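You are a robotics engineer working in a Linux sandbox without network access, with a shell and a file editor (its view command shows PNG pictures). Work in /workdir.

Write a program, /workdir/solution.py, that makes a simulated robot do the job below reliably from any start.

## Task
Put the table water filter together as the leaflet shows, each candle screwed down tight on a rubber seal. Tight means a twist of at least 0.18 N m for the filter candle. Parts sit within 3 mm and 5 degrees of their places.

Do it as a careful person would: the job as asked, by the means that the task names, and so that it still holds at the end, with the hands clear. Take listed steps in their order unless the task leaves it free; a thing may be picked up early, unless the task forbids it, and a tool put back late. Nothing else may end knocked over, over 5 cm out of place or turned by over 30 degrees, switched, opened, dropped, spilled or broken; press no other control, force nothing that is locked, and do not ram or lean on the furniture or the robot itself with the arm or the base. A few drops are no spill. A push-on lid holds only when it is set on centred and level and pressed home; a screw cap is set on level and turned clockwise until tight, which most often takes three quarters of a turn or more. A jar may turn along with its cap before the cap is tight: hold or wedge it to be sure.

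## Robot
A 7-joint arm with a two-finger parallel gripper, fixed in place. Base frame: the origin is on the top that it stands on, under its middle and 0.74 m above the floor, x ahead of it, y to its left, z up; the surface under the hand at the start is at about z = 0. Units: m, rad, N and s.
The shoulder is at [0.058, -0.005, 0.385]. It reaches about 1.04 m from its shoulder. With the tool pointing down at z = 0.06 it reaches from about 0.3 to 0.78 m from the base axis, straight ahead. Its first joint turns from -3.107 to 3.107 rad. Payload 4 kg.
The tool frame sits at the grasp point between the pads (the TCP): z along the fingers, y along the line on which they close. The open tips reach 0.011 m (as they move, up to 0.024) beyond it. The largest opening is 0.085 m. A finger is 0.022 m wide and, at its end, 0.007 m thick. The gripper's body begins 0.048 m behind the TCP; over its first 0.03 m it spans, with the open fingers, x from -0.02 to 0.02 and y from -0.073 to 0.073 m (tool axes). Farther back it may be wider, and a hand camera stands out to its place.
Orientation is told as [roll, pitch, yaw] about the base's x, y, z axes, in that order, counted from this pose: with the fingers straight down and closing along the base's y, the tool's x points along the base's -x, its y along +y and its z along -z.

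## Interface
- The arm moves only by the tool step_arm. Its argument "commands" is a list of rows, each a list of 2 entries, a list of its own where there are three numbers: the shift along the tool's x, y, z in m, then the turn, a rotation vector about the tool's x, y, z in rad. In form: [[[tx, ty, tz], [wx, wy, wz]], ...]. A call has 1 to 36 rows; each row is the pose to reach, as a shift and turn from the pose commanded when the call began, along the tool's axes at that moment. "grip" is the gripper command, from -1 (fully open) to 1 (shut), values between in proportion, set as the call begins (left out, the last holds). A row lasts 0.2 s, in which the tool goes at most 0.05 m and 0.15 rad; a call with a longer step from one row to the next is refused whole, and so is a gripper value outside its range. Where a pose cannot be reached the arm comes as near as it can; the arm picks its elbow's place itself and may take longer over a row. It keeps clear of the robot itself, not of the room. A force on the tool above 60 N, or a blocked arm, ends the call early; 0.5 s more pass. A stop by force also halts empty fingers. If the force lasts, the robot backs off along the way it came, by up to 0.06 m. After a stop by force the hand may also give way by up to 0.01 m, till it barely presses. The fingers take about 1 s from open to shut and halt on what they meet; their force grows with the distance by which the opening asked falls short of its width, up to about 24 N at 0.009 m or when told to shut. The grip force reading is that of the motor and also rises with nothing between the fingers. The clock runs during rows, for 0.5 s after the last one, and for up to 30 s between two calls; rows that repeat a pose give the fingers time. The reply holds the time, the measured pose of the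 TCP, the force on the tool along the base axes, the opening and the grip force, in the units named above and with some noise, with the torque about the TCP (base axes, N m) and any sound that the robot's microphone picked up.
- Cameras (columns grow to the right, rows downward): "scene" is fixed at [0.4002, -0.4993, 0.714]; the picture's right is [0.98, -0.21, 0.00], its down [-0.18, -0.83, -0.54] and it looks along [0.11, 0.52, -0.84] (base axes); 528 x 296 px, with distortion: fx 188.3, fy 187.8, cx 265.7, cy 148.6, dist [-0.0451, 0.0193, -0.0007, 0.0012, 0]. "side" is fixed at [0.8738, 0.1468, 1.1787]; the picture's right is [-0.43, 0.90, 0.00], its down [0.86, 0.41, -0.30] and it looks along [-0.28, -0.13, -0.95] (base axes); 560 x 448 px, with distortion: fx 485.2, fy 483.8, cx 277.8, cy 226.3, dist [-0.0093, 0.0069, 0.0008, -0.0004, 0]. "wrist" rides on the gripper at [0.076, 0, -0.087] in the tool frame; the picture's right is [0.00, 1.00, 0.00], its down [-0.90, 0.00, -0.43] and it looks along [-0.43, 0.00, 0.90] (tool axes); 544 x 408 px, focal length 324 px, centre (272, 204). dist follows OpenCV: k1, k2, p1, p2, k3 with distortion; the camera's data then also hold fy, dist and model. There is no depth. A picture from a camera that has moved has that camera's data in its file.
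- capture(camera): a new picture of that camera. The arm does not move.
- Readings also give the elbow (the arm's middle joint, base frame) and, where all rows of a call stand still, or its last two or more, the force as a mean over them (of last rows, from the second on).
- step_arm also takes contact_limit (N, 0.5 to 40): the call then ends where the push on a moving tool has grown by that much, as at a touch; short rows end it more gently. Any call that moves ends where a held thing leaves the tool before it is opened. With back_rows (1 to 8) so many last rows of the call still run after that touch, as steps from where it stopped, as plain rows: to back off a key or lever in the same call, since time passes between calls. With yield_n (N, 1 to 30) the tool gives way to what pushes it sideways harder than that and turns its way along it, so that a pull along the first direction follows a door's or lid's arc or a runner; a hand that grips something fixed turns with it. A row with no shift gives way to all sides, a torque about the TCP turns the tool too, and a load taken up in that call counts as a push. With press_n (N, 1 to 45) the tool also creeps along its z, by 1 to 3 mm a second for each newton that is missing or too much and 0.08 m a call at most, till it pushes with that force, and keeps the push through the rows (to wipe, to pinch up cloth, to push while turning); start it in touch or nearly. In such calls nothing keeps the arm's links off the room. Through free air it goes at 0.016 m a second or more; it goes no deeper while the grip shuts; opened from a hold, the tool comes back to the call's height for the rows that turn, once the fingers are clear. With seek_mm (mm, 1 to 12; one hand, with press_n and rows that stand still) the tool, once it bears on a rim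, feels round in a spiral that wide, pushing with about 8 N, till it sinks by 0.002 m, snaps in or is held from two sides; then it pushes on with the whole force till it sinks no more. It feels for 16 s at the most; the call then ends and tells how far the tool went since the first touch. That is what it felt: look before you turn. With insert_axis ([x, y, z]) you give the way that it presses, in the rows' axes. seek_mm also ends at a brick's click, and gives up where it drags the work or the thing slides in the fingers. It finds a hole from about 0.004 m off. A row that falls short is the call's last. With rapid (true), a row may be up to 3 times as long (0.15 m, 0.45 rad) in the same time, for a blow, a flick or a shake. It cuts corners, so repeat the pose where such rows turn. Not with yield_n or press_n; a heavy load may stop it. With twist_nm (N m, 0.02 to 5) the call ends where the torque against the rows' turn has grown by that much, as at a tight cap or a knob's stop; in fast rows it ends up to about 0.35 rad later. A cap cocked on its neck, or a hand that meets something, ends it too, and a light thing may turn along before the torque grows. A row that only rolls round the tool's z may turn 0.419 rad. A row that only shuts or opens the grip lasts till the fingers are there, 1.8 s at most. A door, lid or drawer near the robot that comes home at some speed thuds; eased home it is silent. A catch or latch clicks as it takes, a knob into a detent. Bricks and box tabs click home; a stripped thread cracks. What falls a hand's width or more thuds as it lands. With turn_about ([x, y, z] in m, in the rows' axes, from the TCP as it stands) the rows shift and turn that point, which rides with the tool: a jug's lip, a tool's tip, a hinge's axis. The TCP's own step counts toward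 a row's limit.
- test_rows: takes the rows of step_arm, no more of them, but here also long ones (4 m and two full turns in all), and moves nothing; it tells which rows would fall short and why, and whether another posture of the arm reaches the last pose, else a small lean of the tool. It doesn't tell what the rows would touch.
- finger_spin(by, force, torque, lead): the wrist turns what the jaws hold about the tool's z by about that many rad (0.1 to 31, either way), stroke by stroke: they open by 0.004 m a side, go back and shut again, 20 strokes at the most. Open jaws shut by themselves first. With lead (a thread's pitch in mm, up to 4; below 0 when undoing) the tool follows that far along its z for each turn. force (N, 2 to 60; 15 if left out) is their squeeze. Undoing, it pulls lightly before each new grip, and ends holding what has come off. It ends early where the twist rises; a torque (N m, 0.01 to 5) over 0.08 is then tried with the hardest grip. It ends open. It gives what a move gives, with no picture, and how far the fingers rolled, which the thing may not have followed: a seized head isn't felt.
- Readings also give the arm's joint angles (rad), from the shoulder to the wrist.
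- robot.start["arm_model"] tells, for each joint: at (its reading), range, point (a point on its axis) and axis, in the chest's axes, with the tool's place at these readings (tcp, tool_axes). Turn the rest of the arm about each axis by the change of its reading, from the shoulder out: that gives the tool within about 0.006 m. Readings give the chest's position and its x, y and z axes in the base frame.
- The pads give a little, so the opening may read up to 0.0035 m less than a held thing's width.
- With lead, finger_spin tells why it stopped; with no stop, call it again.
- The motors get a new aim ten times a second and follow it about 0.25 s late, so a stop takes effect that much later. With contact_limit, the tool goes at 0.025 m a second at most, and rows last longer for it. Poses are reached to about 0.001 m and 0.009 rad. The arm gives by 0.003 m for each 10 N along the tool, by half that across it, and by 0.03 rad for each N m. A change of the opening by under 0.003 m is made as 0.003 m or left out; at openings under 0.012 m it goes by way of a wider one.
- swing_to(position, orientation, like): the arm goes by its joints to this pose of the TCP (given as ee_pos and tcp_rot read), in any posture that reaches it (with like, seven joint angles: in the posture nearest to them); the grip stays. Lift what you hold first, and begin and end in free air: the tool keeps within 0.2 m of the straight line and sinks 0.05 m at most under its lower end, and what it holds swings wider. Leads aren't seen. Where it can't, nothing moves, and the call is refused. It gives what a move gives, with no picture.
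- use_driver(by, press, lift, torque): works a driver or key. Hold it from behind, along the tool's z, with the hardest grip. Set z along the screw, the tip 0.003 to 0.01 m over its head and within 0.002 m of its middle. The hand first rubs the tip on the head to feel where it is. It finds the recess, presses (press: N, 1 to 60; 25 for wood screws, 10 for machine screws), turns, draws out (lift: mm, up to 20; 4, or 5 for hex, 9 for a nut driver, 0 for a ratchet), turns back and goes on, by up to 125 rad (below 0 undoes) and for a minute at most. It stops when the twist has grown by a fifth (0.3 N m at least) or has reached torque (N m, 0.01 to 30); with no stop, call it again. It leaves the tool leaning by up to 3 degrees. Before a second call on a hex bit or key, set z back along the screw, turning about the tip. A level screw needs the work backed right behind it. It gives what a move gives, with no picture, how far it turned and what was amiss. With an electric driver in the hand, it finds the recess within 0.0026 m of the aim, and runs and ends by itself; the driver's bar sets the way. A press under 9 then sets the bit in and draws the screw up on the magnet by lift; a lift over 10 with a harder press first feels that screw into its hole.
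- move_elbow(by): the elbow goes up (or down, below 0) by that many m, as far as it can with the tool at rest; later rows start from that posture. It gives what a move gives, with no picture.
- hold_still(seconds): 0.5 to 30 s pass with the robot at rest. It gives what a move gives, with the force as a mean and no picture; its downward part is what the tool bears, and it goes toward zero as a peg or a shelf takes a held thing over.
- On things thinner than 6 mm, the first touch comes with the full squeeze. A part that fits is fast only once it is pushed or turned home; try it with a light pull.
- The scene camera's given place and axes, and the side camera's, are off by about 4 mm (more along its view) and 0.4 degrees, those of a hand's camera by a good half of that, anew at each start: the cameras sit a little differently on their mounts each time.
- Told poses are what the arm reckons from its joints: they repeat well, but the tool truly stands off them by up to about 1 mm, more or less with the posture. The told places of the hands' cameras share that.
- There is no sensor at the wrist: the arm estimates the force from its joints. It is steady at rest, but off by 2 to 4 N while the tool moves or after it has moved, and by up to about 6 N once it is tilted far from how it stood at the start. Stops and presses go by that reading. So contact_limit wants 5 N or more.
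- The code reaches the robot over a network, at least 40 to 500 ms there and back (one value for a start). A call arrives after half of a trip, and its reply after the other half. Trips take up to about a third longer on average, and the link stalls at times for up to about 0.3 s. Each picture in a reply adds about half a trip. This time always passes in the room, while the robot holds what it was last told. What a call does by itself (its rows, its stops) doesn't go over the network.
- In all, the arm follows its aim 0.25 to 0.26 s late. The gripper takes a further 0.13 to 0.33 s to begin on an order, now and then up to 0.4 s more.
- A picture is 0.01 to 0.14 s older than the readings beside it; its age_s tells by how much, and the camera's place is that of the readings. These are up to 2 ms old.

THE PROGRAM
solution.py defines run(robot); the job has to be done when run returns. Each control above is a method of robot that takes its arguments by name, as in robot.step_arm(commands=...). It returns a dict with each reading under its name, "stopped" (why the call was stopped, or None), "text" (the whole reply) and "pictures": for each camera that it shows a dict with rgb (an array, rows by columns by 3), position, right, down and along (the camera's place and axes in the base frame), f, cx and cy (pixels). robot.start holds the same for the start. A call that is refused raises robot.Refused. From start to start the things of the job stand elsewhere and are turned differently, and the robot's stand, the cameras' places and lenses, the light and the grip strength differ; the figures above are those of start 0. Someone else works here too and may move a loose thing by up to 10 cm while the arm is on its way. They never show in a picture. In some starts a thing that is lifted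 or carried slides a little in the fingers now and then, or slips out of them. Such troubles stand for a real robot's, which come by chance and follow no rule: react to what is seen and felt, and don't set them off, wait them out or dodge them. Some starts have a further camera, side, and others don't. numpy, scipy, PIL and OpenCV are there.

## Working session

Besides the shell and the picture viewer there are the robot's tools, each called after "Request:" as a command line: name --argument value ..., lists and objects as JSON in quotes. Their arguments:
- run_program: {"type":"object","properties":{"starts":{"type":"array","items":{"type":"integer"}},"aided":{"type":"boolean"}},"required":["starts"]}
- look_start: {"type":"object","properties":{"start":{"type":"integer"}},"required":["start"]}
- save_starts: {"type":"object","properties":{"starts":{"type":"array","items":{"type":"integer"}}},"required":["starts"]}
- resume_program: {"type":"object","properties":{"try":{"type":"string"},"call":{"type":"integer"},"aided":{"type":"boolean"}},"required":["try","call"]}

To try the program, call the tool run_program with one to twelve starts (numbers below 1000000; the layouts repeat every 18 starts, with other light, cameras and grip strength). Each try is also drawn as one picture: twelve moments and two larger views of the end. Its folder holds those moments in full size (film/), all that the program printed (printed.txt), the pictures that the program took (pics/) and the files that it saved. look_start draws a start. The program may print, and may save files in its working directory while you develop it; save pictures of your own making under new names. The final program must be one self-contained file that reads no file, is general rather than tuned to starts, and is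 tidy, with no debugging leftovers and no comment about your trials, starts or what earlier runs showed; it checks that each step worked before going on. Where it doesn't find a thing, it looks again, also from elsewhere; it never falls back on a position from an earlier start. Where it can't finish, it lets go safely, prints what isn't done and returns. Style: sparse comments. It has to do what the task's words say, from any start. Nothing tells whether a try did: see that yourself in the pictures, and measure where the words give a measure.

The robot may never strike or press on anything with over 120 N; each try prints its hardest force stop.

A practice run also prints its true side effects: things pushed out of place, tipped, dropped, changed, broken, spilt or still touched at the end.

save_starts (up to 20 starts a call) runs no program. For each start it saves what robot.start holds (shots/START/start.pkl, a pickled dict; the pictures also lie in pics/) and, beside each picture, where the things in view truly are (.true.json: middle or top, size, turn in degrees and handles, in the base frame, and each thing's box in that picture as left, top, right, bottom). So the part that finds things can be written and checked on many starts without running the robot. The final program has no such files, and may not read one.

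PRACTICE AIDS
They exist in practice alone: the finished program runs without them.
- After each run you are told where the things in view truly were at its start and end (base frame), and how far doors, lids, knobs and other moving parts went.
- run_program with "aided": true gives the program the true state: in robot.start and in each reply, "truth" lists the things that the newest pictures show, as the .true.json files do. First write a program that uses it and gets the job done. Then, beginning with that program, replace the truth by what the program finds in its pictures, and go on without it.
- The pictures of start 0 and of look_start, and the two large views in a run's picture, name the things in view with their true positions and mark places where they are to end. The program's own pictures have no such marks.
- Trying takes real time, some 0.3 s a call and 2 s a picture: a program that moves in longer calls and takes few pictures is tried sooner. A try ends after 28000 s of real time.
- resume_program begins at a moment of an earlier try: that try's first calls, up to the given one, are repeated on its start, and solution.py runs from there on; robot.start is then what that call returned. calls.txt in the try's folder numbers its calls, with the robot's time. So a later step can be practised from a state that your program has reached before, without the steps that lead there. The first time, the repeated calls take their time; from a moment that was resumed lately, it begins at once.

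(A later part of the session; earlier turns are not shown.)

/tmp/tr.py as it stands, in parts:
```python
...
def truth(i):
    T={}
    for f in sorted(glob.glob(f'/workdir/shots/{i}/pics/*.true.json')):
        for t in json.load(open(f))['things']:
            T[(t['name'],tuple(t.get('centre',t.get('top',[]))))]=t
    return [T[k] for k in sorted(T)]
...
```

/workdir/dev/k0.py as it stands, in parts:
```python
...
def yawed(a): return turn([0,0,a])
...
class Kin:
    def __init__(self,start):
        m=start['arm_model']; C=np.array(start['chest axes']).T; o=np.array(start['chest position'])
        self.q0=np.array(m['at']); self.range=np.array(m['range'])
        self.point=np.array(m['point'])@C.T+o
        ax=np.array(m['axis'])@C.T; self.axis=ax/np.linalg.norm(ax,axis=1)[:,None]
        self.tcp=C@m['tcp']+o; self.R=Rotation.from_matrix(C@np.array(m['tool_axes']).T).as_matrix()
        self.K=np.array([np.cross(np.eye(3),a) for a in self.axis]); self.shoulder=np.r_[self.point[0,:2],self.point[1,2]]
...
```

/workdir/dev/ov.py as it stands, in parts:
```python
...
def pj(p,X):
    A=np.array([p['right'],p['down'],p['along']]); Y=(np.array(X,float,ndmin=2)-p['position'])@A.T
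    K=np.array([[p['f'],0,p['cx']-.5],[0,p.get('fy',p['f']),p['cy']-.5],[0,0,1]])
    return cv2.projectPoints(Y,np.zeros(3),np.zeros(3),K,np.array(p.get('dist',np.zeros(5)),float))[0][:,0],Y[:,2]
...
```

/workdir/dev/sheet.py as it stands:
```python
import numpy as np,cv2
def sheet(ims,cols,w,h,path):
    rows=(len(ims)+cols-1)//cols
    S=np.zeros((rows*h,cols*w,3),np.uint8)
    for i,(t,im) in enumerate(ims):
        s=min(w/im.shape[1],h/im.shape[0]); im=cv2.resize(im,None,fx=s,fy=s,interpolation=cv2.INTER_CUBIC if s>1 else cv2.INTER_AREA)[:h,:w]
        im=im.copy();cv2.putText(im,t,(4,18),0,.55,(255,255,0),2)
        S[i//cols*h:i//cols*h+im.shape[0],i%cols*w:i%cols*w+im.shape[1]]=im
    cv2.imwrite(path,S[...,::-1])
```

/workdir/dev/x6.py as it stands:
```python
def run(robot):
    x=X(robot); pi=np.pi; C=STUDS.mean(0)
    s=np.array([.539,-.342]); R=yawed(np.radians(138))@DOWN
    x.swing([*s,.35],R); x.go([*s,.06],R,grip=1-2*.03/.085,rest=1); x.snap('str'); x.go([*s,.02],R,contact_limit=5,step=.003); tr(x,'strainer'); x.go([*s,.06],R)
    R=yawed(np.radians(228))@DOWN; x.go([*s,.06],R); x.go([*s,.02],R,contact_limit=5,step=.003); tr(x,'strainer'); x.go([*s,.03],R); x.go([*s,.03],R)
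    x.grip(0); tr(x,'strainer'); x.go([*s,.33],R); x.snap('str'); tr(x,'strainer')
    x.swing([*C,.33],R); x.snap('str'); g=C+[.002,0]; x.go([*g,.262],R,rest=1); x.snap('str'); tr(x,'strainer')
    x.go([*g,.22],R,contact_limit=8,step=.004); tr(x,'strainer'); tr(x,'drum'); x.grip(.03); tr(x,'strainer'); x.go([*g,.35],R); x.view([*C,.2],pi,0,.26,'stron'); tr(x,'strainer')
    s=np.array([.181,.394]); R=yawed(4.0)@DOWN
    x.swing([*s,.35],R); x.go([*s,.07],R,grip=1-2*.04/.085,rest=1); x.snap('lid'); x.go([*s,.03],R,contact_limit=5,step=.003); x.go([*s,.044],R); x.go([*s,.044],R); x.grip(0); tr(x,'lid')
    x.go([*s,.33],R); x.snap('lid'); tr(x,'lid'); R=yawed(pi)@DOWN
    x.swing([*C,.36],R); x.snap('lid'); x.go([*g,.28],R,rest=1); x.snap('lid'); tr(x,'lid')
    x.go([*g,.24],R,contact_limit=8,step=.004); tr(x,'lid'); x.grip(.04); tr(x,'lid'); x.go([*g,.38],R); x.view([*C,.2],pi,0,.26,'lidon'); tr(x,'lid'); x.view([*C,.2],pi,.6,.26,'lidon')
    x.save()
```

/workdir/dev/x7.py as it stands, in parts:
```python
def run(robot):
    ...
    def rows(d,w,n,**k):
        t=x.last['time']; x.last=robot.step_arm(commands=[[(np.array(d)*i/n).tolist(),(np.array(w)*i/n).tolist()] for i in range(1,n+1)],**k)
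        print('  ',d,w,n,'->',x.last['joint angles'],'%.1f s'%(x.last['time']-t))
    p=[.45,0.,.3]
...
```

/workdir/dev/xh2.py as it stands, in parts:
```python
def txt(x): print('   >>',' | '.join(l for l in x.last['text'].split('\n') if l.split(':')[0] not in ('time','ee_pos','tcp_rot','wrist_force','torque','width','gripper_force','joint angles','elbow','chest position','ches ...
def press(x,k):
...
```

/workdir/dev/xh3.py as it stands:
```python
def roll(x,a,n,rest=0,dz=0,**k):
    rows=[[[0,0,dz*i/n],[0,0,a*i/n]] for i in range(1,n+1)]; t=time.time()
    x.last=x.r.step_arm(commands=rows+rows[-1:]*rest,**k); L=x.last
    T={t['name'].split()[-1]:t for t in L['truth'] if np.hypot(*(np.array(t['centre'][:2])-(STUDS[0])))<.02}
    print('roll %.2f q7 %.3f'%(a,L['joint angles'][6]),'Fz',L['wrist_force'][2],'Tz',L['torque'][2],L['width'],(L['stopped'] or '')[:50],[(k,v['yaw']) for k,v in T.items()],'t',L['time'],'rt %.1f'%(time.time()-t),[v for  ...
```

View /tmp/a.png

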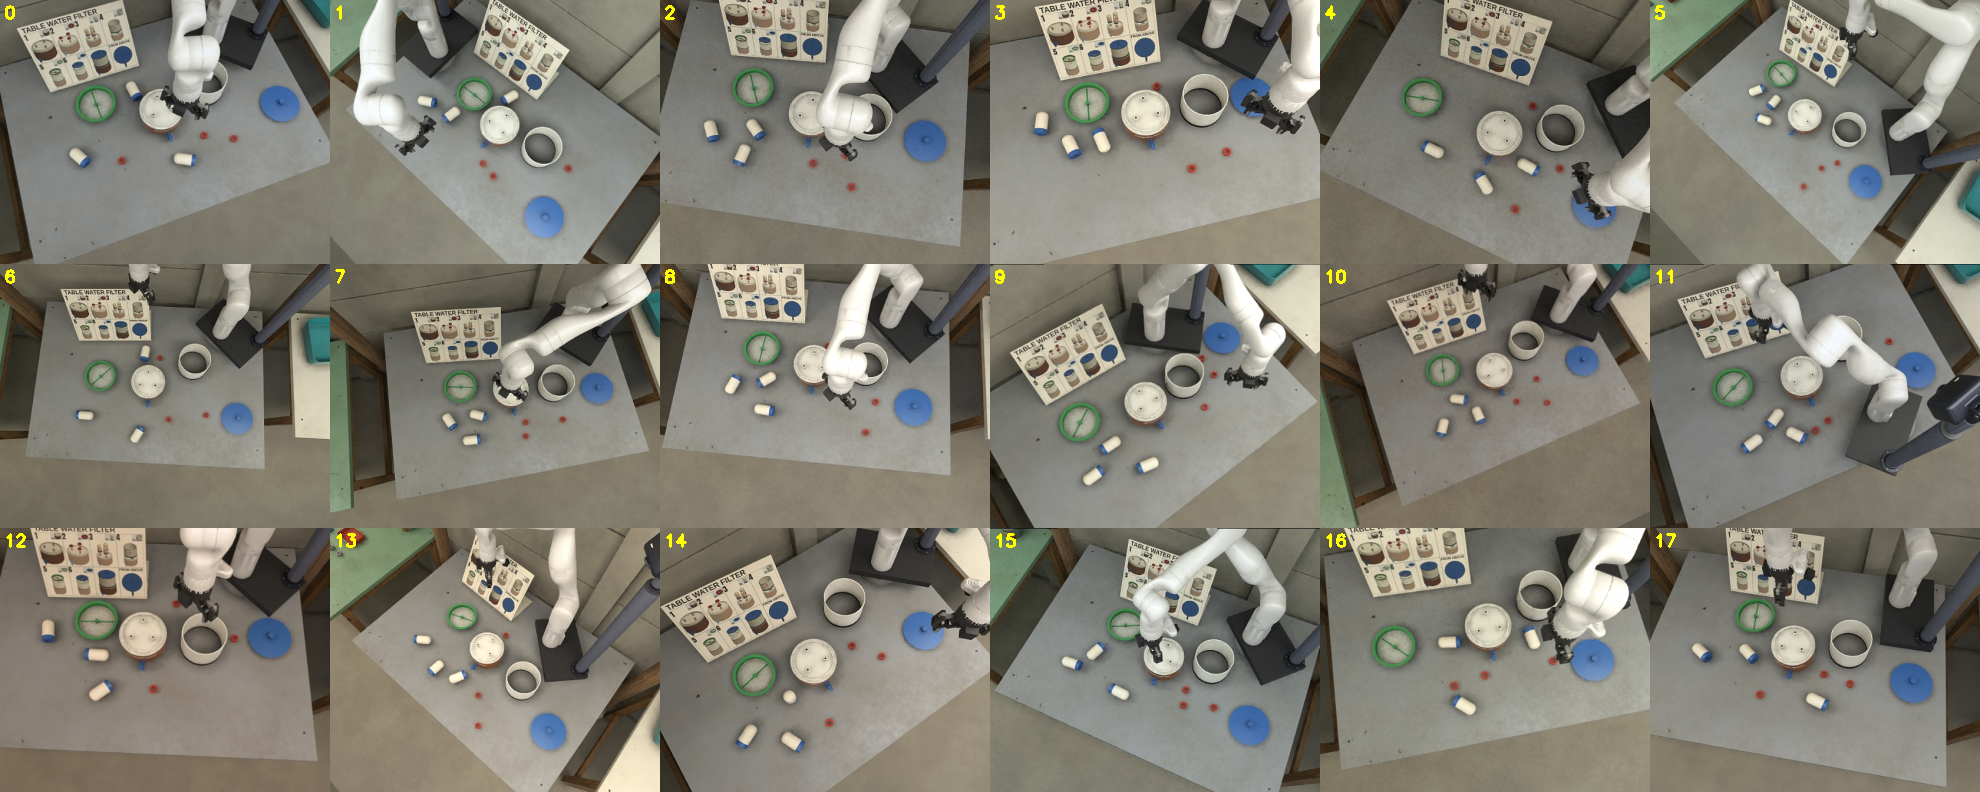

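View /tmp/b.png

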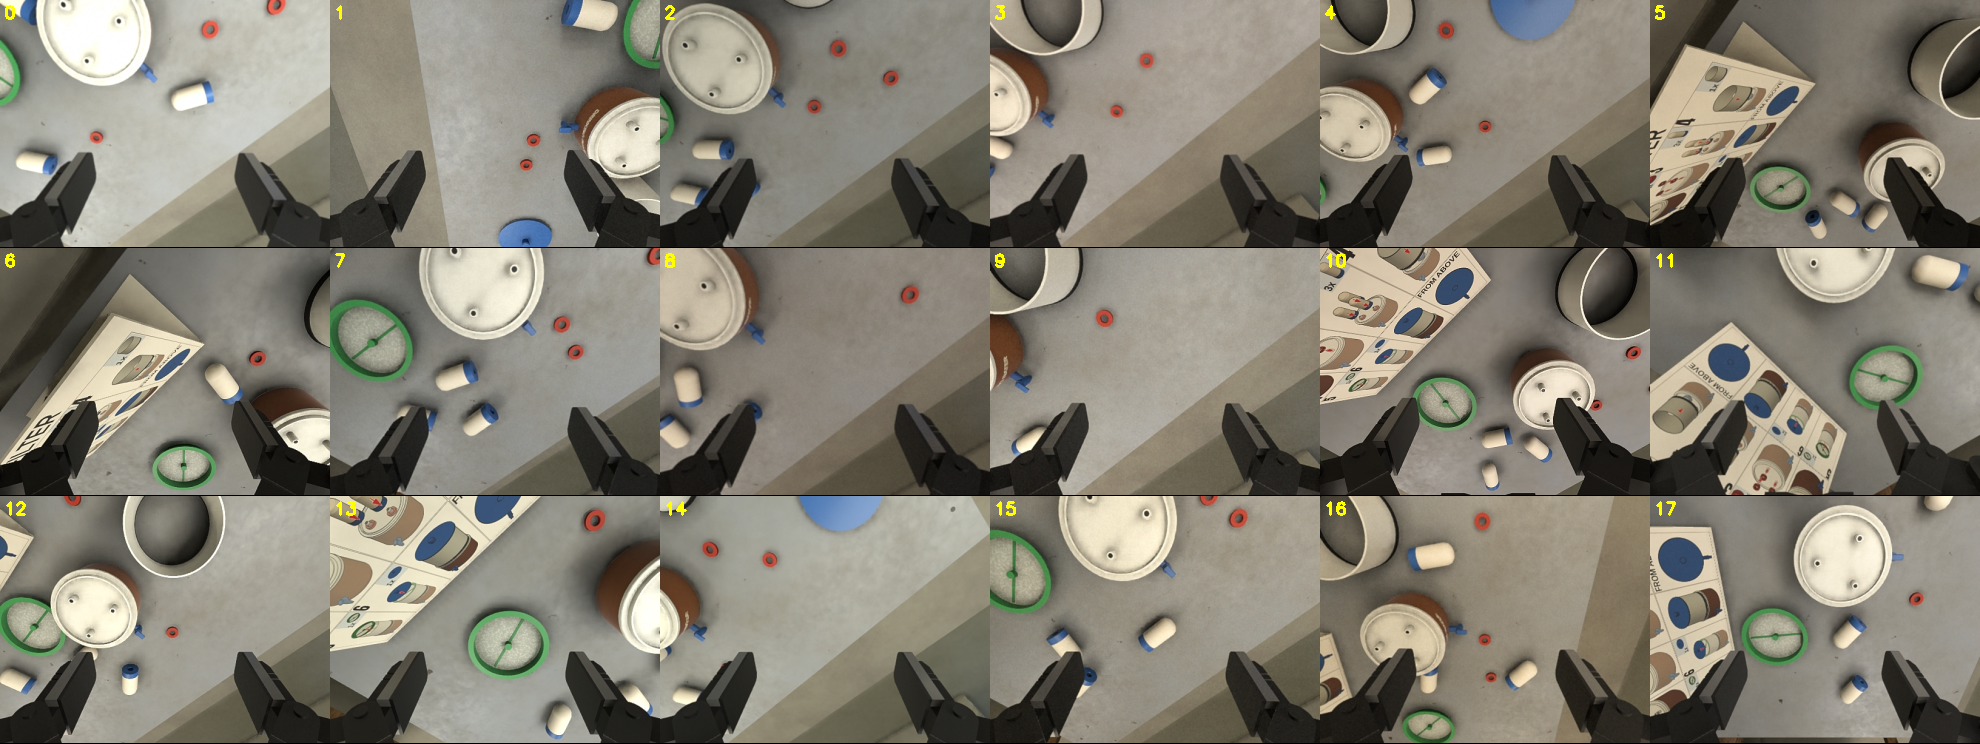

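```bash
cd /workdir; cat > /tmp/o1.py <<'E'
import pickle,sys,numpy as np,cv2
sys.path.insert(0,'dev')
from ov import pj,bp
from sheet import sheet
def line(im,p,a,b,k,c):
    u,z=pj(p,np.linspace(a,b,30)); u=u[z>.05]
    cv2.polylines(im,[((u+.5)*k).astype(np.int32)],False,c,1,cv2.LINE_AA)
ims=[]
for i in (5,6,9,11,13,17):
    p=pickle.load(open(f'shots/{i}/start.pkl','rb'))['pictures']['side']; k=3
    im=cv2.resize((255*(p['rgb']/255.)**.6).astype(np.uint8),None,fx=k,fy=k,interpolation=cv2.INTER_CUBIC)
    C=np.array([[-.09,-.115,.1],[.135,-.115,.1],[.135,.23,.1],[-.09,.23,.1]])
    for j in range(4): line(im,p,C[j],C[(j+1)%4],k,(255,0,0)); line(im,p,C[j],C[j]*[1,1,0],k,(255,255,0))
    line(im,p,[-.05,.17,.1],[-.05,.17,.9],k,(0,255,0))
    u=((pj(p,[0,.1,.1])[0][0]+.5)*k).astype(int); h=400; im=np.pad(im,((h,h),(h,h),(0,0))); ims.append((str(i),im[u[1]:u[1]+2*h,u[0]:u[0]+2*h]))
sheet(ims,3,620,620,'/tmp/a.png')
E
python3 /tmp/o1.py
```

```text
(no output)
```

View /tmp/a.png

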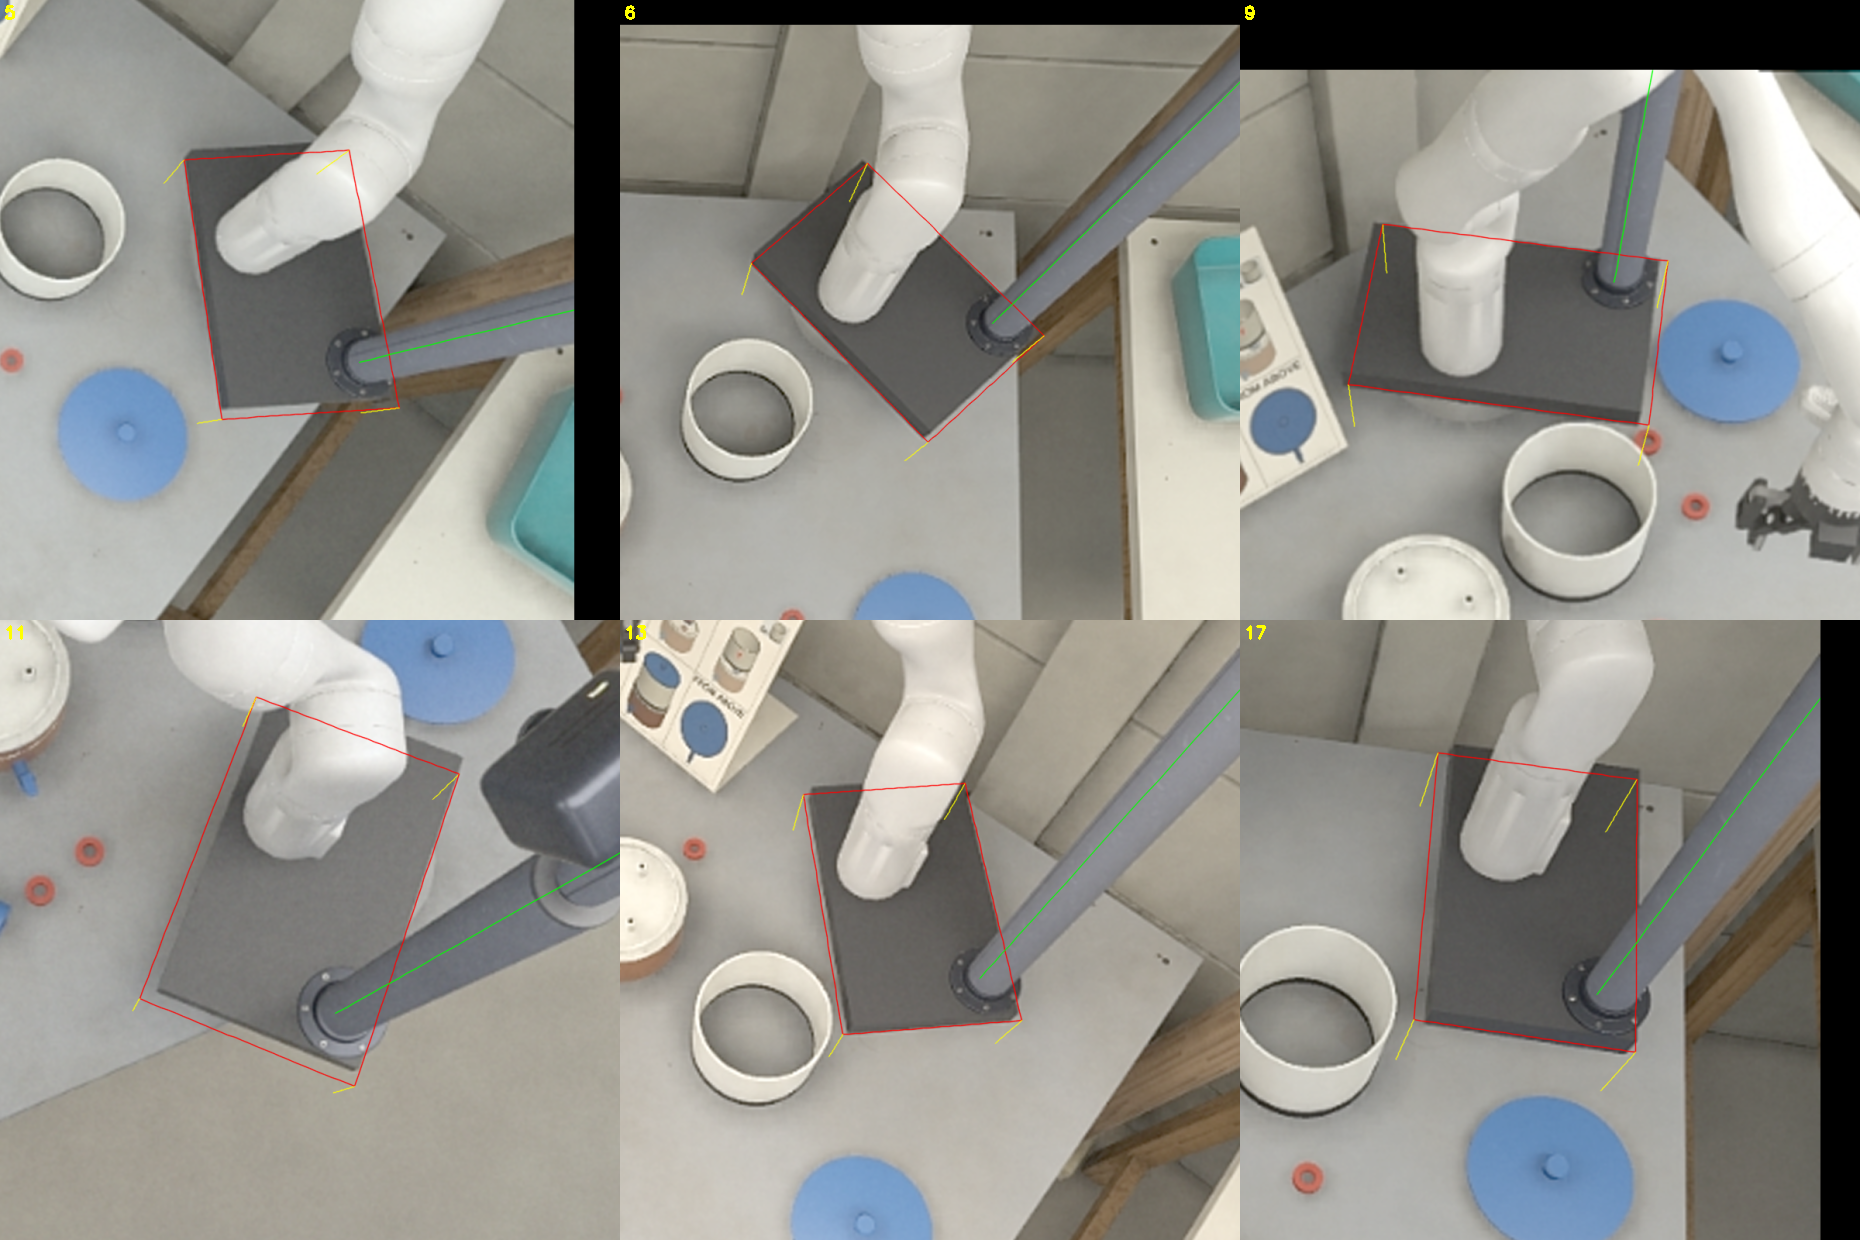

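```bash
cd /workdir; cat > /tmp/o2.py <<'E'
import pickle,sys,numpy as np,cv2
sys.path.insert(0,'dev')
from ov import pj,bp
from scipy.optimize import least_squares
order=(5,6,9,11,13,17)
P={i:pickle.load(open(f'shots/{i}/start.pkl','rb'))['pictures']['side'] for i in order}
def px(i,s):
    j=order.index(i); u0=((pj(P[i],[0,.1,.1])[0][0]+.5)*3).astype(int)-400
    return ((np.array(s)-[620*(j%3),620*(j//3)])*800/620+u0)/3-.5
for n,obs in dict(A={5:(228,408),6:(928,424),9:(1641,411),11:(162,990),13:(850,1028),17:(1430,1010)},B={5:(192,150),6:(755,254),9:(1351,374),13:(812,787),17:(1450,746)},C={11:(354,1066),17:(1634,1040),9:(1660,258),13:(1020,1016)},D={11:(462,758),17:(1639,770),9:(1376,223),6:(864,160)}).items():
    r=least_squares(lambda X:np.concatenate([pj(P[i],X)[0][0]-px(i,s) for i,s in obs.items()]),[0,0,.1]); print(n,r.x.round(3),np.abs(r.fun).max().round(1))
# pole axis: midpoints
obs=[(5,(570,332)),(5,(400,352)),(6,(1180,150)),(6,(1040,280)),(9,(1640,130)),(11,(500,927)),(13,(1180,765)),(13,(1020,935)),(17,(1760,780)),(17,(1640,945))]
def f(v): return np.concatenate([pj(P[i],[v[0],v[1],z])[0][0]-px(i,s) for (i,s),z in zip(obs,v[2:])])
r=least_squares(f,[-.05,.17]+[.3]*len(obs)); print(r.x.round(3),np.abs(r.fun).max())
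from sheet import sheet
sys.path.insert(0,'/tmp'); from tr import truth
ims=[]
for i in (5,6,10,11,13):
  for cam in ('side','wrist'):
    t=[t for t in truth(i) if 'leaflet' in t['name']][0]
    if cam=='side': print(i,t)
    p=pickle.load(open(f'shots/{i}/start.pkl','rb'))['pictures'][cam]; ims.append((str(i),p['rgb']))
sheet(ims,4,480,384,'/tmp/a.png')
E
python3 /tmp/o2.py
```

```text
A [0.12  0.216 0.098] 2.0
B [ 0.126 -0.118  0.111] 1.9
C [-0.085  0.219  0.108] 3.0
D [-0.087 -0.124  0.107] 2.3
[-0.049  0.176  0.47   0.2    0.504  0.236  0.364  0.614  0.6    0.248
  0.456  0.214] 5.762918508109351
5 {'name': 'filter leaflet', 'centre': [0.454, -0.535, 0.133], 'size': [0.42, 0.193, 0.265], 'yaw': 139.0, 'tilt': 0, 'foot_top_z': [0.0, 0.265], 'box': [0, 36, 273, 371]}
6 {'name': 'filter leaflet', 'centre': [0.445, -0.462, 0.133], 'size': [0.42, 0.193, 0.265], 'yaw': 138.0, 'tilt': 0, 'foot_top_z': [0.0, 0.265], 'box': [0, 43, 337, 357]}
10 {'name': 'filter leaflet', 'centre': [0.304, -0.556, 0.133], 'size': [0.42, 0.193, 0.265], 'yaw': 133.0, 'tilt': 0, 'foot_top_z': [0.0, 0.265], 'box': [0, 0, 282, 258]}
11 {'name': 'filter leaflet', 'centre': [0.771, -0.179, 0.133], 'size': [0.42, 0.193, 0.265], 'yaw': -139.0, 'tilt': 0, 'foot_top_z': [0.0, 0.265], 'box': [0, 123, 324, 408]}
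13 {'name': 'filter leaflet', 'centre': [0.309, -0.412, 0.133], 'size': [0.42, 0.193, 0.265], 'yaw': 131.0, 'tilt': 0, 'foot_top_z': [0.0, 0.265], 'box': [0, 0, 347, 256]}
```

View /tmp/a.png

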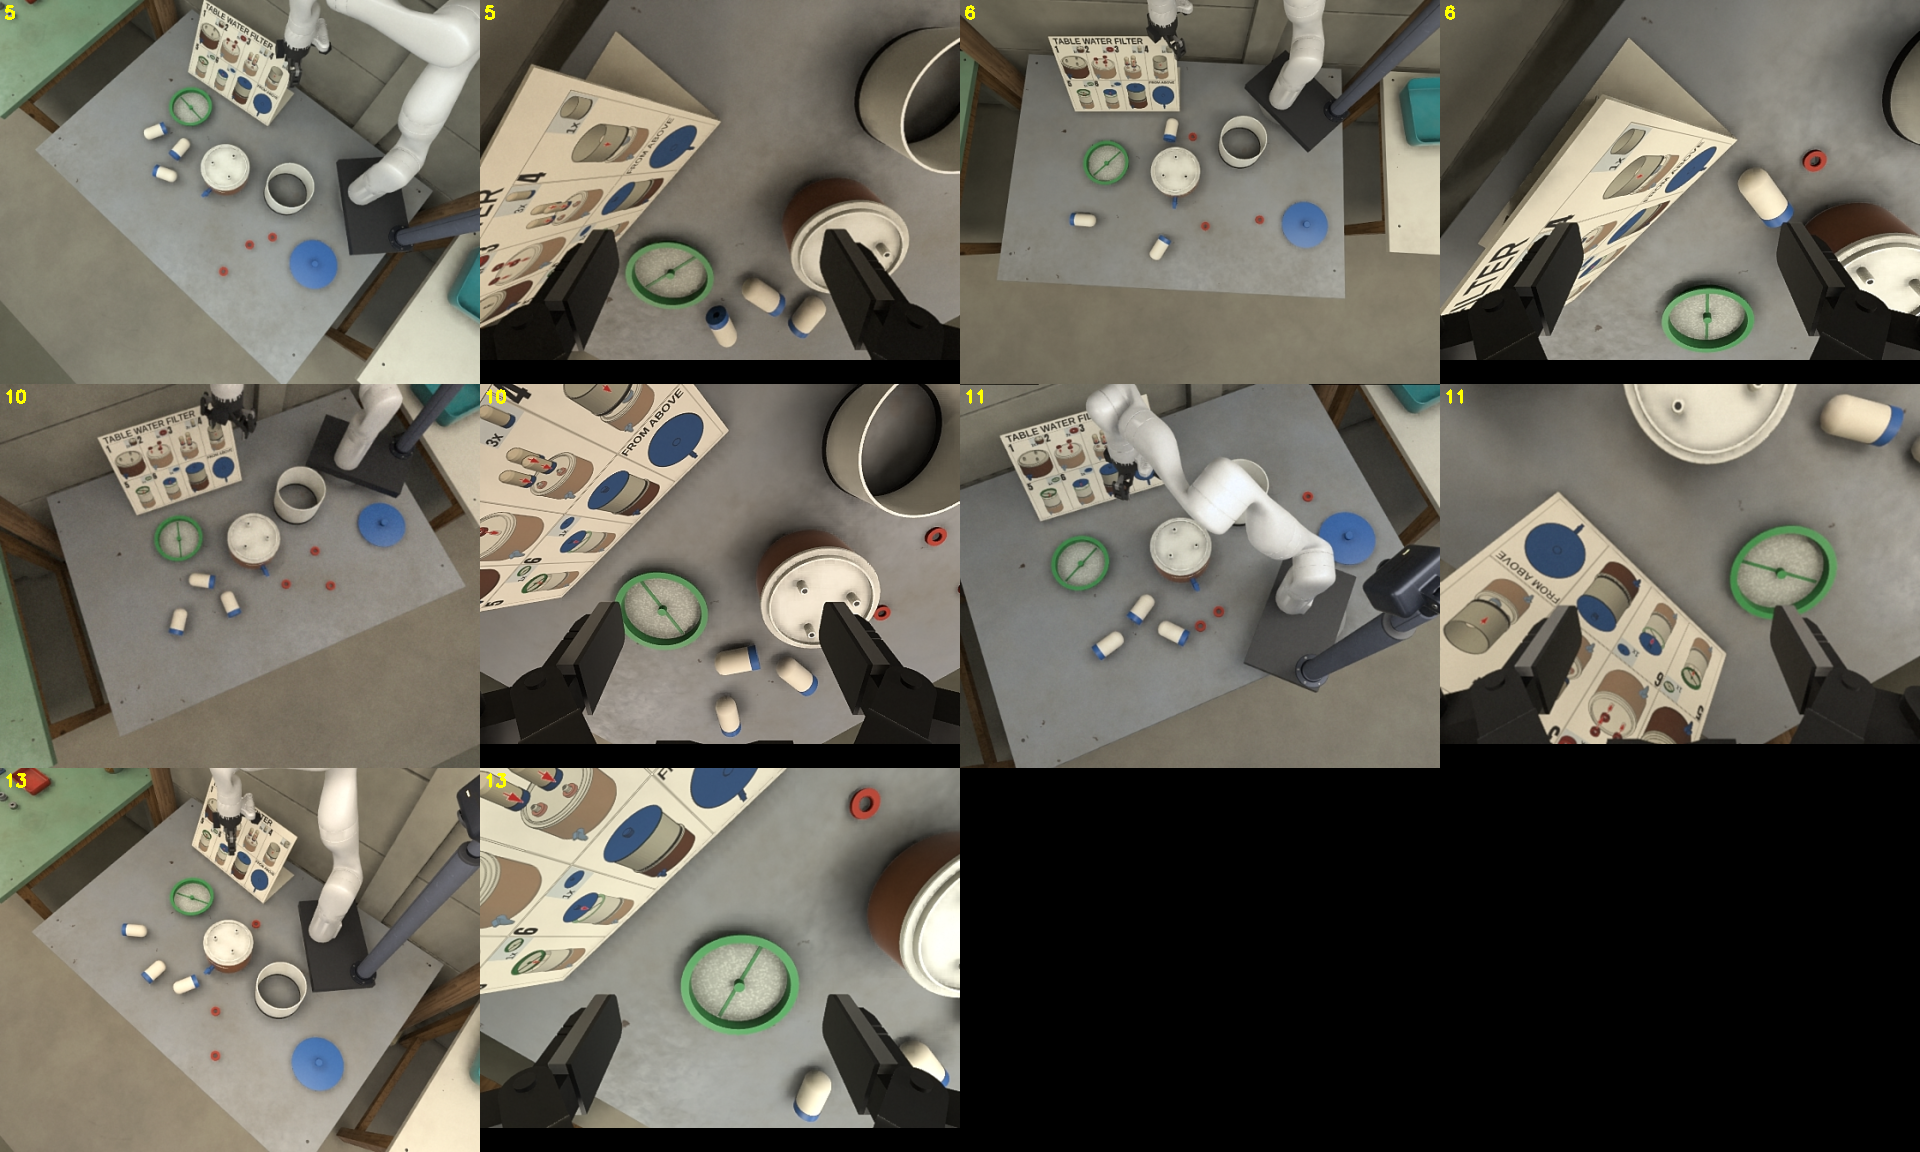

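```bash
cd /workdir; cat > /tmp/o3.py <<'E'
import pickle,sys,numpy as np,cv2
sys.path.insert(0,'dev'); sys.path.insert(0,'/tmp'); from tr import truth
from ov import pj,bp
from k0 import *
from scipy.optimize import least_squares
order=(5,6,10,11,13)
def res(X,i,cam,s):
    j=order.index(i)*2+(cam=='w'); p=pickle.load(open(f'shots/{i}/start.pkl','rb'))['pictures']['wrist' if cam=='w' else 'side']
    u=(np.array(s)-[480*(j%4),384*(j//4)])*p['rgb'].shape[1]/480-.5
    t=[t for t in truth(i) if 'leaflet' in t['name']][0]
    return pj(p,yawed(np.radians(t['yaw']))@X+[*t['centre'][:2],0])[0][0]-u
O=dict(BR=[(5,'w',(720,123)),(6,'w',(1736,139)),(10,'w',(728,430)),(11,'w',(1558,492)),(5,'s',(269,125)),(13,'s',(269,902))],TR=[(5,'w',(530,67)),(6,'w',(1602,96)),(13,'s',(297,835))],BL=[(10,'w',(588,588)),(11,'w',(1726,654)),(13,'w',(562,980)),(6,'s',(1072,111)),(10,'s',(135,515)),(11,'s',(1041,521))],TL=[(6,'s',(1048,37)),(10,'s',(97,438)),(11,'s',(1000,426))],
 disc=[(5,'w',(674,148)),(6,'w',(1705,166)),(10,'w',(676,439)),(11,'w',(1555,550)),(5,'s',(262,104)),(6,'s',(1163,96)),(10,'s',(223,467)),(13,'s',(260,879))],foot=[(5,'w',(616,34)),(6,'w',(1630,40))])
for n,obs in O.items():
    r=least_squares(lambda X:np.concatenate([res(X,*o) for o in obs]),[0,0,.1]); print(n,r.x.round(3),np.abs(r.fun).max().round(1))
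E
python3 /tmp/o3.py
```

```text
BR [ 0.209 -0.094  0.004] 6.6
TR [0.213 0.054 0.276] 2.1
BL [-0.205 -0.101 -0.004] 21.2
TL [-0.208  0.069  0.259] 8.7
disc [ 0.157 -0.061  0.072] 12.0
foot [0.214 0.087 0.044] 0.0
```

```bash
mkdir -p /workdir/src && cd /workdir/src && cat > a_base.py <<'E'
"""Puts the table water filter together: seals, candles, drum, strainer, lid."""
from dataclasses import dataclass, field
from functools import lru_cache

import cv2
import numpy as np
from scipy.ndimage import map_coordinates
from scipy.optimize import least_squares
from scipy.spatial import Delaunay
from scipy.spatial.transform import Rotation

UP = np.array([0.0, 0.0, 1.0])
DOWN = np.diag([-1.0, 1.0, -1.0])
CAMERA = np.array([0.076, 0.0, -0.087])
CAMERA_PITCH = 0.444
WRIST = 0.309
WIDEST = 0.085
HOVER = 0.14

# A thing's frame lies in the middle of its foot, z along its axis; the crock's x points to its tap.
RADIUS = {'seal': 0.016, 'candle': 0.023, 'crock': 0.089, 'drum': 0.085, 'strainer': 0.087, 'lid': 0.087}
HEIGHT = {'seal': 0.008, 'candle': 0.089, 'crock': 0.120, 'drum': 0.122, 'strainer': 0.021, 'lid': 0.034}
COUNT = {'crock': 1, 'drum': 1, 'strainer': 1, 'lid': 1, 'candle': 3, 'seal': 3}
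SEAT = {'seal': 0.100, 'candle': 0.108, 'drum': 0.100, 'strainer': 0.204, 'lid': 0.218}
DECK = 0.100
DRUM_WALL = 0.0815
STUDS = np.array([[0.0463 * np.cos(a), 0.0463 * np.sin(a), 0.120] for a in np.radians([180, 60, -60])])
PITCH = 0.0018


class Setback(Exception):
    """A step went wrong and may be tried again."""


# ---------------------------------------------------------------- geometry

def turn(vector):
    return Rotation.from_rotvec(vector).as_matrix()


def rotvec(R):
    return Rotation.from_matrix(R).as_rotvec()


def about(axis, angle):
    return turn(np.multiply.outer(angle, np.eye(3)['xyz'.index(axis)]))


def length(v):
    return np.linalg.norm(v, axis=-1)


def unit(v):
    return v / np.maximum(length(v), 1e-9)[..., None]


def wrap(angle):
    return (angle + np.pi) % (2 * np.pi) - np.pi


def heading(v):
    return np.arctan2(v[..., 1], v[..., 0])


def circle(radius, z, n=48):
    a = np.arange(n) * 2 * np.pi / n
    return np.c_[radius * np.cos(a), radius * np.sin(a), np.full(n, z)]


def corners(xs, ys, zs):
    return np.array([[x, y, z] for x in xs for y in ys for z in zs])


def combinations(*lists):
    return [a.ravel() for a in np.meshgrid(*lists, indexing='ij')]


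def lying(yaw):
    """Frame of a lying candle whose dome points along yaw; its x is down."""
    return about('z', yaw) @ about('y', np.pi / 2)


@dataclass(eq=False)
class Thing:
    kind: str
    p: np.ndarray
    R: np.ndarray = field(default_factory=lambda: np.eye(3))

    @property
    def middle(self):
        return self.p + self.R[:, 2] * HEIGHT.get(self.kind, 0) / 2

    @property
    def upright(self):
        return self.R[2, 2] > 0.9

    def place(self, points):
        return np.asarray(points) @ self.R.T + self.p

    def carried_by(self, p, R):
        return Thing(self.kind, p + R @ self.p, R @ self.R)

    def seen_from(self, p, R):
        return Thing(self.kind, R.T @ (self.p - p), R.T @ self.R)

    def blocks(self):
        """Upright prisms that hold the thing: x, y, yaw, half length, half width, rounding, top."""
        (x, y, z), yaw = self.middle, heading(self.R[:, 0])
        foot = self.p[2]
        if self.kind == 'leaflet':
            wedge = [(0.0, 0.097, 0.07), (0.02, 0.077, 0.135), (0.04, 0.057, 0.2), (0.05, 0.032, 0.268)]
            behind = [*self.place([0, 0.42, 0])[:2], yaw, 0.9, 0.2, 0, 2.0]
            return [[*self.place([0, b, 0])[:2], yaw, 0.212, half, 0.005, top] for b, half, top in wedge] + [behind]
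        if self.kind == 'crock':
            tap = [*self.place([0.11, 0, 0])[:2], yaw, 0.018, 0.008, 0.006, 0.06]
            studs = [[*s[:2], 0, 0, 0, 0.007, s[2]] for s in self.place(STUDS)]
            return [[x, y, 0, 0, 0, RADIUS['crock'], 0.107], tap] + studs
        if self.kind == 'lid':
            return [[x, y, 0, 0, 0, RADIUS['lid'], foot + 0.015], [x, y, 0, 0, 0, 0.013, foot + HEIGHT['lid']]]
        if self.kind == 'candle' and not self.upright:
            return [[x, y, heading(self.R[:, 2]), 0.039, 0.017, 0.006, z + RADIUS['candle']]]
        return [[x, y, 0, 0, 0, RADIUS[self.kind], foot + HEIGHT[self.kind]]]

    def balls(self):
        if self.kind == 'seal':
            points, radius = [[0, 0, 0.004]], 0.016
        elif self.kind == 'candle':
            points, radius = [[0, 0, z] for z in (0.018, 0.045, 0.068)], 0.026
        else:
            levels = np.arange(0.011, HEIGHT[self.kind], 0.05)
            points, radius = np.vstack([circle(r, z, 16) for z in levels for r in (0.04, 0.075)]), 0.012
        return np.c_[self.place(points), np.full(len(points), radius)]


STAND = [[0.02, 0.049, 0, 0.105, 0.17, 0.002, 0.108], [0.06, 0, 0, 0, 0, 0.055, 0.44],
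         [-0.05, 0.176, 0, 0, 0, 0.032, 1.2], [-0.05, 0.176, 0, 0, 0, 0.05, 0.125]]


def distance(points, blocks):
    x, y, yaw, half_x, half_y, rounding, top = np.asarray(blocks, float).T
    dx, dy = points[..., :1] - x, points[..., 1:2] - y
    c, s = np.cos(yaw), np.sin(yaw)
    a, b = np.abs(c * dx + s * dy) - half_x, np.abs(c * dy - s * dx) - half_y
    side = np.hypot(np.maximum(a, 0), np.maximum(b, 0)) + np.minimum(np.maximum(a, b), 0) - rounding
    above = points[..., 2:] - top
    return (np.hypot(np.maximum(side, 0), np.maximum(above, 0)) + np.minimum(np.maximum(side, above), 0)).min(-1)


def tip_reach(opening):
    return np.sqrt(0.0567 ** 2 - (opening / 2 - 0.0055) ** 2) - 0.032


def hand_balls(opening):
    half, tip = opening / 2, tip_reach(opening)
    balls = [[0, 0, -0.09, 0.042], [0, 0, -0.125, 0.045], [0.08, 0, -0.1, 0.022], [-0.04, 0, -0.1, 0.024]]
    balls += [[0, 0, z, 0.048] for z in (-0.17, -0.21, -0.26, -0.31)]
    for s in (-1, 1):
        balls += [[0.007 * k, s * (half + 0.0035), tip - z, 0.005] for k in (-1, 1) for z in (0.004, 0.016)]
        balls += [[0, s * (half + 0.004), tip - 0.03, 0.013], [0, s * (half + 0.011), tip - 0.047, 0.017],
                  [0, s * (0.036 + half / 2), -0.055, 0.02], [0, s * 0.035, -0.08, 0.022],
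                  [0.075, s * 0.03, -0.137, 0.031]]
    return np.array(balls)


class Kinematics:
    def __init__(self, start):
        model = start['arm_model']
        axes, origin = np.array(start['chest axes']), np.array(start['chest position'])
        self.zero, self.range = np.array(model['at']), np.array(model['range'])
        self.point = np.array(model['point']) @ axes + origin
        self.axis = unit(np.array(model['axis']) @ axes)
        self.tcp = np.array(model['tcp']) @ axes + origin
        self.tool = turn(rotvec((np.array(model['tool_axes']) @ axes).T))
        self.shoulder = np.r_[self.point[0, :2], self.point[1, 2]]

    def forward(self, q):
        """Tool poses and the joints' points and axes for rows of joint angles."""
        R, t = np.tile(np.eye(3), (len(q), 1, 1)), np.zeros((len(q), 3))
        points, axes = np.empty((2, len(q), 7, 3))
        for j in range(7):
            points[:, j], axes[:, j] = R @ self.point[j] + t, R @ self.axis[j]
            R = R @ turn(np.outer(q[:, j] - self.zero[j], self.axis[j]))
            t = points[:, j] - R @ self.point[j]
        return R @ self.tcp + t, R @ self.tool, points, axes

    def solve(self, p, R):
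        """Elbow-up postures for rows of poses, and how far each is from a limit (below 0: out of reach)."""
        q = np.tile([0, 0.7, 0, 1.4, 0, 1.0, 0], (len(p), 1))
        q[:, 0] = heading(p - WRIST * R[:, :, 2] - self.shoulder)
        rest = self.forward(q)[1].transpose(0, 2, 1) @ R
        q[:, 6] = np.arctan2(rest[:, 0, 1] - rest[:, 1, 0], rest[:, 0, 0] + rest[:, 1, 1])
        free = np.array([1, 1, 0, 1, 1, 1, 1])[:, None]
        for _ in range(14):
            p_now, R_now, points, axes = self.forward(q)
            error = np.c_[p - p_now, 0.3 * rotvec(R @ R_now.transpose(0, 2, 1))]
            J = np.concatenate([np.cross(axes, p_now[:, None] - points), 0.3 * axes], 2) * free
            dq = (J @ np.linalg.solve(J.transpose(0, 2, 1) @ J + 1e-5 * np.eye(6), error[..., None]))[..., 0]
            q += dq / np.maximum(1, 2 * np.abs(dq).max(1))[:, None]
            q[:, 3] = np.maximum(q[:, 3], 0.05)
        q = wrap(q)
        slack = np.minimum(q - self.range[:, 0], self.range[:, 1] - q)
        slack = np.c_[slack, q[:, 1] + 0.35, q[:, 3] - 0.2, 1.9 - np.abs(q[:, 4]), q[:, 5]].min(1)
        return q, np.where(length(error) < 1e-3, slack - 0.08, -1.0)

    def clearance(self, q, balls, blocks):
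        p, R, points, _ = self.forward(q)
        shoulder, elbow, wrist = points[:, 1], points[:, 3], points[:, 5]
        links = [elbow + (wrist - elbow) * k for k in (0, 0.25, 0.5, 0.75)]
        links += [shoulder + (elbow - shoulder) * k for k in (0.5, 0.75)]
        arm = (distance(np.stack(links, 1), blocks) - 0.058).min(1)
        centres = p[:, None] + balls[:, :3] @ R.transpose(0, 2, 1)
        hand = (distance(centres, blocks) - balls[:, 3]).min(1)
        bulky = balls[:, 3] > 0.0165
        table = (centres[:, bulky, 2] - balls[bulky, 3]).min(1) + 0.01
        return np.minimum(np.minimum(arm, hand), table)


class Arm:
    def __init__(self, robot):
        self.robot = robot
        self.model = Kinematics(robot.start)
        self.read(robot.start)
        self.opening = self.width

    def read(self, reply):
        self.p = np.array(reply['ee_pos'])
        self.R = Rotation.from_euler('xyz', reply['tcp_rot']).as_matrix() @ DOWN
        self.q = np.array(reply['joint angles'])
        self.width = reply['width']
        self.push, self.twist = reply['wrist_force'][2], reply['torque'][2]
        self.stopped = reply.get('stopped') or ''

    def step(self, rows, opening=None, **options):
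        if opening is not None:
            self.opening = opening
            options['grip'] = float(np.clip(1 - 2 * opening / WIDEST, -1, 1))
        self.read(self.robot.step_arm(commands=np.asarray(rows, float).tolist(), **options))
        return not self.stopped

    def follow(self, p, R, rest=0, **options):
        rows = np.stack([(p - self.p) @ self.R, rotvec(self.R.T @ R)], 1)
        return self.step(np.concatenate([rows] + [rows[-1:]] * rest), **options)

    def line(self, p, R=None, stride=0.04, **options):
        swing = np.zeros(3) if R is None else rotvec(self.R.T @ R)
        n = min(int(max(length(p - self.p) / stride, length(swing) / 0.12)) + 1, 32)
        share = np.arange(1, n + 1)[:, None] / n
        return self.follow(self.p + share * (p - self.p), self.R @ turn(share * swing), **options)

    def settle(self, p, R):
        for _ in range(3):
            if not self.line(p, R, rest=1):
                return False
            if length(self.p - p) < 0.0005:
                break
        return True

    def touch(self, p, R=None, force=8):
        """Goes slowly towards p; tells whether it met something."""
        return not self.line(p, R, stride=0.004, contact_limit=force)

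    def grip(self, opening):
        self.step(np.zeros((1, 2, 3)), opening)

    def run_through(self, path, **options):
        """Leads the tool along a finely sampled path of joint angles."""
        p, R = self.model.forward(path)[:2]
        turned = length(rotvec(R[:-1].transpose(0, 2, 1) @ R[1:]))
        cost = np.c_[length(np.diff(p, axis=0)) / 0.04, turned / 0.125, np.abs(np.diff(path, axis=0)) / 0.13]
        clock = np.r_[0, np.cumsum(cost.max(1) + 1e-9)]
        times = np.linspace(0, clock[-1], int(clock[-1]) + 2)[1:]
        p, R = self.model.forward(np.array([np.interp(times, clock, joint) for joint in path.T]).T)[:2]
        for part in np.array_split(np.arange(len(p)), (len(p) + 19) // 20):
            if not self.follow(p[part], R[part], **options):
                return False
        return True

    def swing(self, q):
        p, R = self.model.forward(q[None])[:2]
        angles = Rotation.from_matrix(R[0] @ DOWN).as_euler('xyz')
        self.read(self.robot.swing_to(position=p[0].tolist(), orientation=angles.tolist(), like=q.tolist()))

    def roll(self, angle, stride, sink=0.0, **options):
        """Rolls the tool about its z, clockwise seen from behind; returns how far it came."""
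        n = int(np.ceil(abs(angle) / stride))
        before = self.q[6], self.R
        rows = np.arange(1, n + 1)[:, None, None] / n * np.array([[0, 0, sink], [0, 0, angle]])
        self.step(rows, **options)
        rough = before[0] - self.q[6]
        return rough + wrap(heading((before[1].T @ self.R)[:, 0]) - rough)
E
```

```text
(no output)
```

```bash
cd /workdir; cat > dev/lay.py <<'E'
import json,glob,sys,pickle,numpy as np
sys.path.insert(0,'/workdir/src')
from a_base import *
def to_thing(t):
    k=t['name'].split()[-1]; c=np.array(t['centre'],float); yaw=np.radians(t['yaw'])
    if k=='crock':
        R=about('z',yaw-np.pi/2); return Thing(k,np.r_[c[:2],0]-0.0215*R[:,0],R)
    if k=='leaflet': return Thing(k,np.r_[c[:2],0],about('z',yaw))
    if k=='candle' and t['tilt']>45:
        R=lying(yaw-np.pi/2); return Thing(k,c-R[:,2]*.0445,R)
    return Thing(k,np.r_[c[:2],t['foot_top_z'][0]],about('z',yaw) if k=='strainer' else np.eye(3))
def truth(i):
    T={}
    for f in sorted(glob.glob(f'/workdir/shots/{i}/pics/*.true.json')):
        for t in json.load(open(f))['things']: T[(t['name'],tuple(t['centre']))]=t
    return [to_thing(T[k]) for k in sorted(T)]
def start(i): return pickle.load(open(f'/workdir/shots/{i}/start.pkl','rb'))
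E
cat > /tmp/v1.py <<'E'
import sys; sys.path.insert(0,'/workdir/dev')
from lay import *
import time
K=Kinematics(start(0))
def vp(x,y,z,h,t):
    R=about('z',np.radians(h)+np.pi)@DOWN@about('y',np.radians(t)+CAMERA_PITCH); return np.array([x,y,z])-R@CAMERA,R
V=[(.45,.12,.7,100,10),(.6,0,.66,0,8),(.45,-.12,.7,-100,10),(.65,-.2,.6,-45,10),(.65,.2,.6,45,10),(.38,0,.6,0,-15),(.28,.3,.55,90,-12),(.28,-.28,.55,-90,-12),(.7,0,.55,0,-10),(.5,.35,.55,30,-20),(.5,-.3,.55,-30,-20)]
for v in V:
    p,R=vp(*v); q,s=K.solve(p[None],R[None]); print(v,p.round(2),q.round(2),s.round(2),K.clearance(q,hand_balls(.085),STAND).round(3))
for i in range(18):
    T=truth(i); out=[]
    for t in T:
        if t.kind=='leaflet': continue
        s=''
        for v in V:
            p,R=vp(*v); c=p+R@CAMERA; A=R@about('y',-CAMERA_PITCH)
            pts=t.middle+circle(RADIUS[t.kind]*(1.6 if t.kind=='candle' else 1),HEIGHT[t.kind]/2 if t.upright else 0,12)
            Y=(pts-c)@A; u=272+324*Y[:,1]/Y[:,2]; w=204-324*Y[:,0]/Y[:,2]
            ok=(u>3)&(u<541)&(w>3)&(w<405)&((w<250)|(abs(u-272)<105))
            B=STAND+[b for o in T if o is not t and o.kind in('crock','drum') for b in o.blocks()]
            ray=pts[:,None]+np.linspace(.01,.5,60)[:,None]*(c-pts)[:,None]
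            ok&=distance(ray,B).min(1)>0
            s+='#' if ok.mean()>.95 else '+' if ok.mean()>.6 else '.'
        if '#' not in s[:3]: out.append(f'{t.kind}{t.p[:2].round(2)} {s}')
    print(i,out)
E
python3 /tmp/v1.py
```

```text
(0.45, 0.12, 0.7, 100, 10) [0.45 0.11 0.59] [[-0.16  0.28  0.    1.13 -0.61  1.89  1.76]] [0.07] [0.089]
(0.6, 0, 0.66, 0, 8) [0.58 0.   0.55] [[-0.    0.09  0.    1.48 -0.    0.99  0.  ]] [0.36] [0.096]
(0.45, -0.12, 0.7, -100, 10) [ 0.45 -0.11  0.59] [[ 0.16  0.28  0.    1.13  0.62  1.89 -1.75]] [0.07] [0.089]
(0.65, -0.2, 0.6, -45, 10) [ 0.64 -0.19  0.49] [[-0.15  0.36  0.    1.34  0.43  0.97 -0.8 ]] [0.63] [0.085]
(0.65, 0.2, 0.6, 45, 10) [0.64 0.19 0.49] [[ 0.14  0.36  0.    1.34 -0.44  0.97  0.81]] [0.63] [0.085]
(0.38, 0, 0.6, 0, -15) [0.32 0.   0.5 ] [[-0.01 -0.26  0.    1.79 -0.    1.43  0.01]] [0.01] [0.09]
(0.28, 0.3, 0.55, 90, -12) [0.28 0.25 0.45] [[ 0.66 -0.07  0.    1.82 -0.19  1.25  0.95]] [0.2] [0.097]
(0.28, -0.28, 0.55, -90, -12) [ 0.28 -0.23  0.45] [[-0.62 -0.1   0.    1.84  0.2   1.26 -1.  ]] [0.17] [0.083]
(0.7, 0, 0.55, 0, -10) [0.65 0.   0.45] [[-0.    0.48  0.    1.14 -0.    1.26  0.  ]] [0.71] [0.08]
(0.5, 0.35, 0.55, 30, -20) [0.44 0.32 0.46] [[ 0.7   0.37  0.    1.24  0.02  1.44 -0.18]] [0.52] [0.084]
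(0.5, -0.3, 0.55, -30, -20) [ 0.44 -0.27  0.46] [[-0.62  0.3   0.    1.35 -0.01  1.4   0.1 ]] [0.56] [0.088]
0 ['drum[0.26 0.06] +....##+.+.']
1 ['strainer[ 0.32 -0.04] +.+..####.+']
2 ['drum[0.22 0.16] +....+#..#.']
3 ['drum[0.3 0.1] +....##..+.', 'lid[0.15 0.25] +.....+..+.']
4 ['drum[0.3  0.01] .....###...']
5 ['drum[ 0.31 -0.04] ..+..#+#..+']
6 ['drum[0.28 0.02] .....###...']
7 ['drum[0.3  0.12] +....##..+.']
8 ['drum[0.27 0.09] +....##..+.']
9 ['drum[0.24 0.16] +....+#..#.', 'lid[-0.02  0.32] +.....#....', 'seal[0.1  0.23] ......+..+.']
10 ['drum[ 0.24 -0.11] ..+..#.#..#', 'lid[0.2  0.21] +....++..+.']
11 ['seal[0.24 0.09] +....#####.']
12 ['lid[0.15 0.27] +.....+..+.']
13 []
14 ['drum[ 0.26 -0.13] ..+..#.#..#']
15 ['drum[0.27 0.04] .....###...']
16 ['drum[0.24 0.1 ] +....##..+.']
17 []
```

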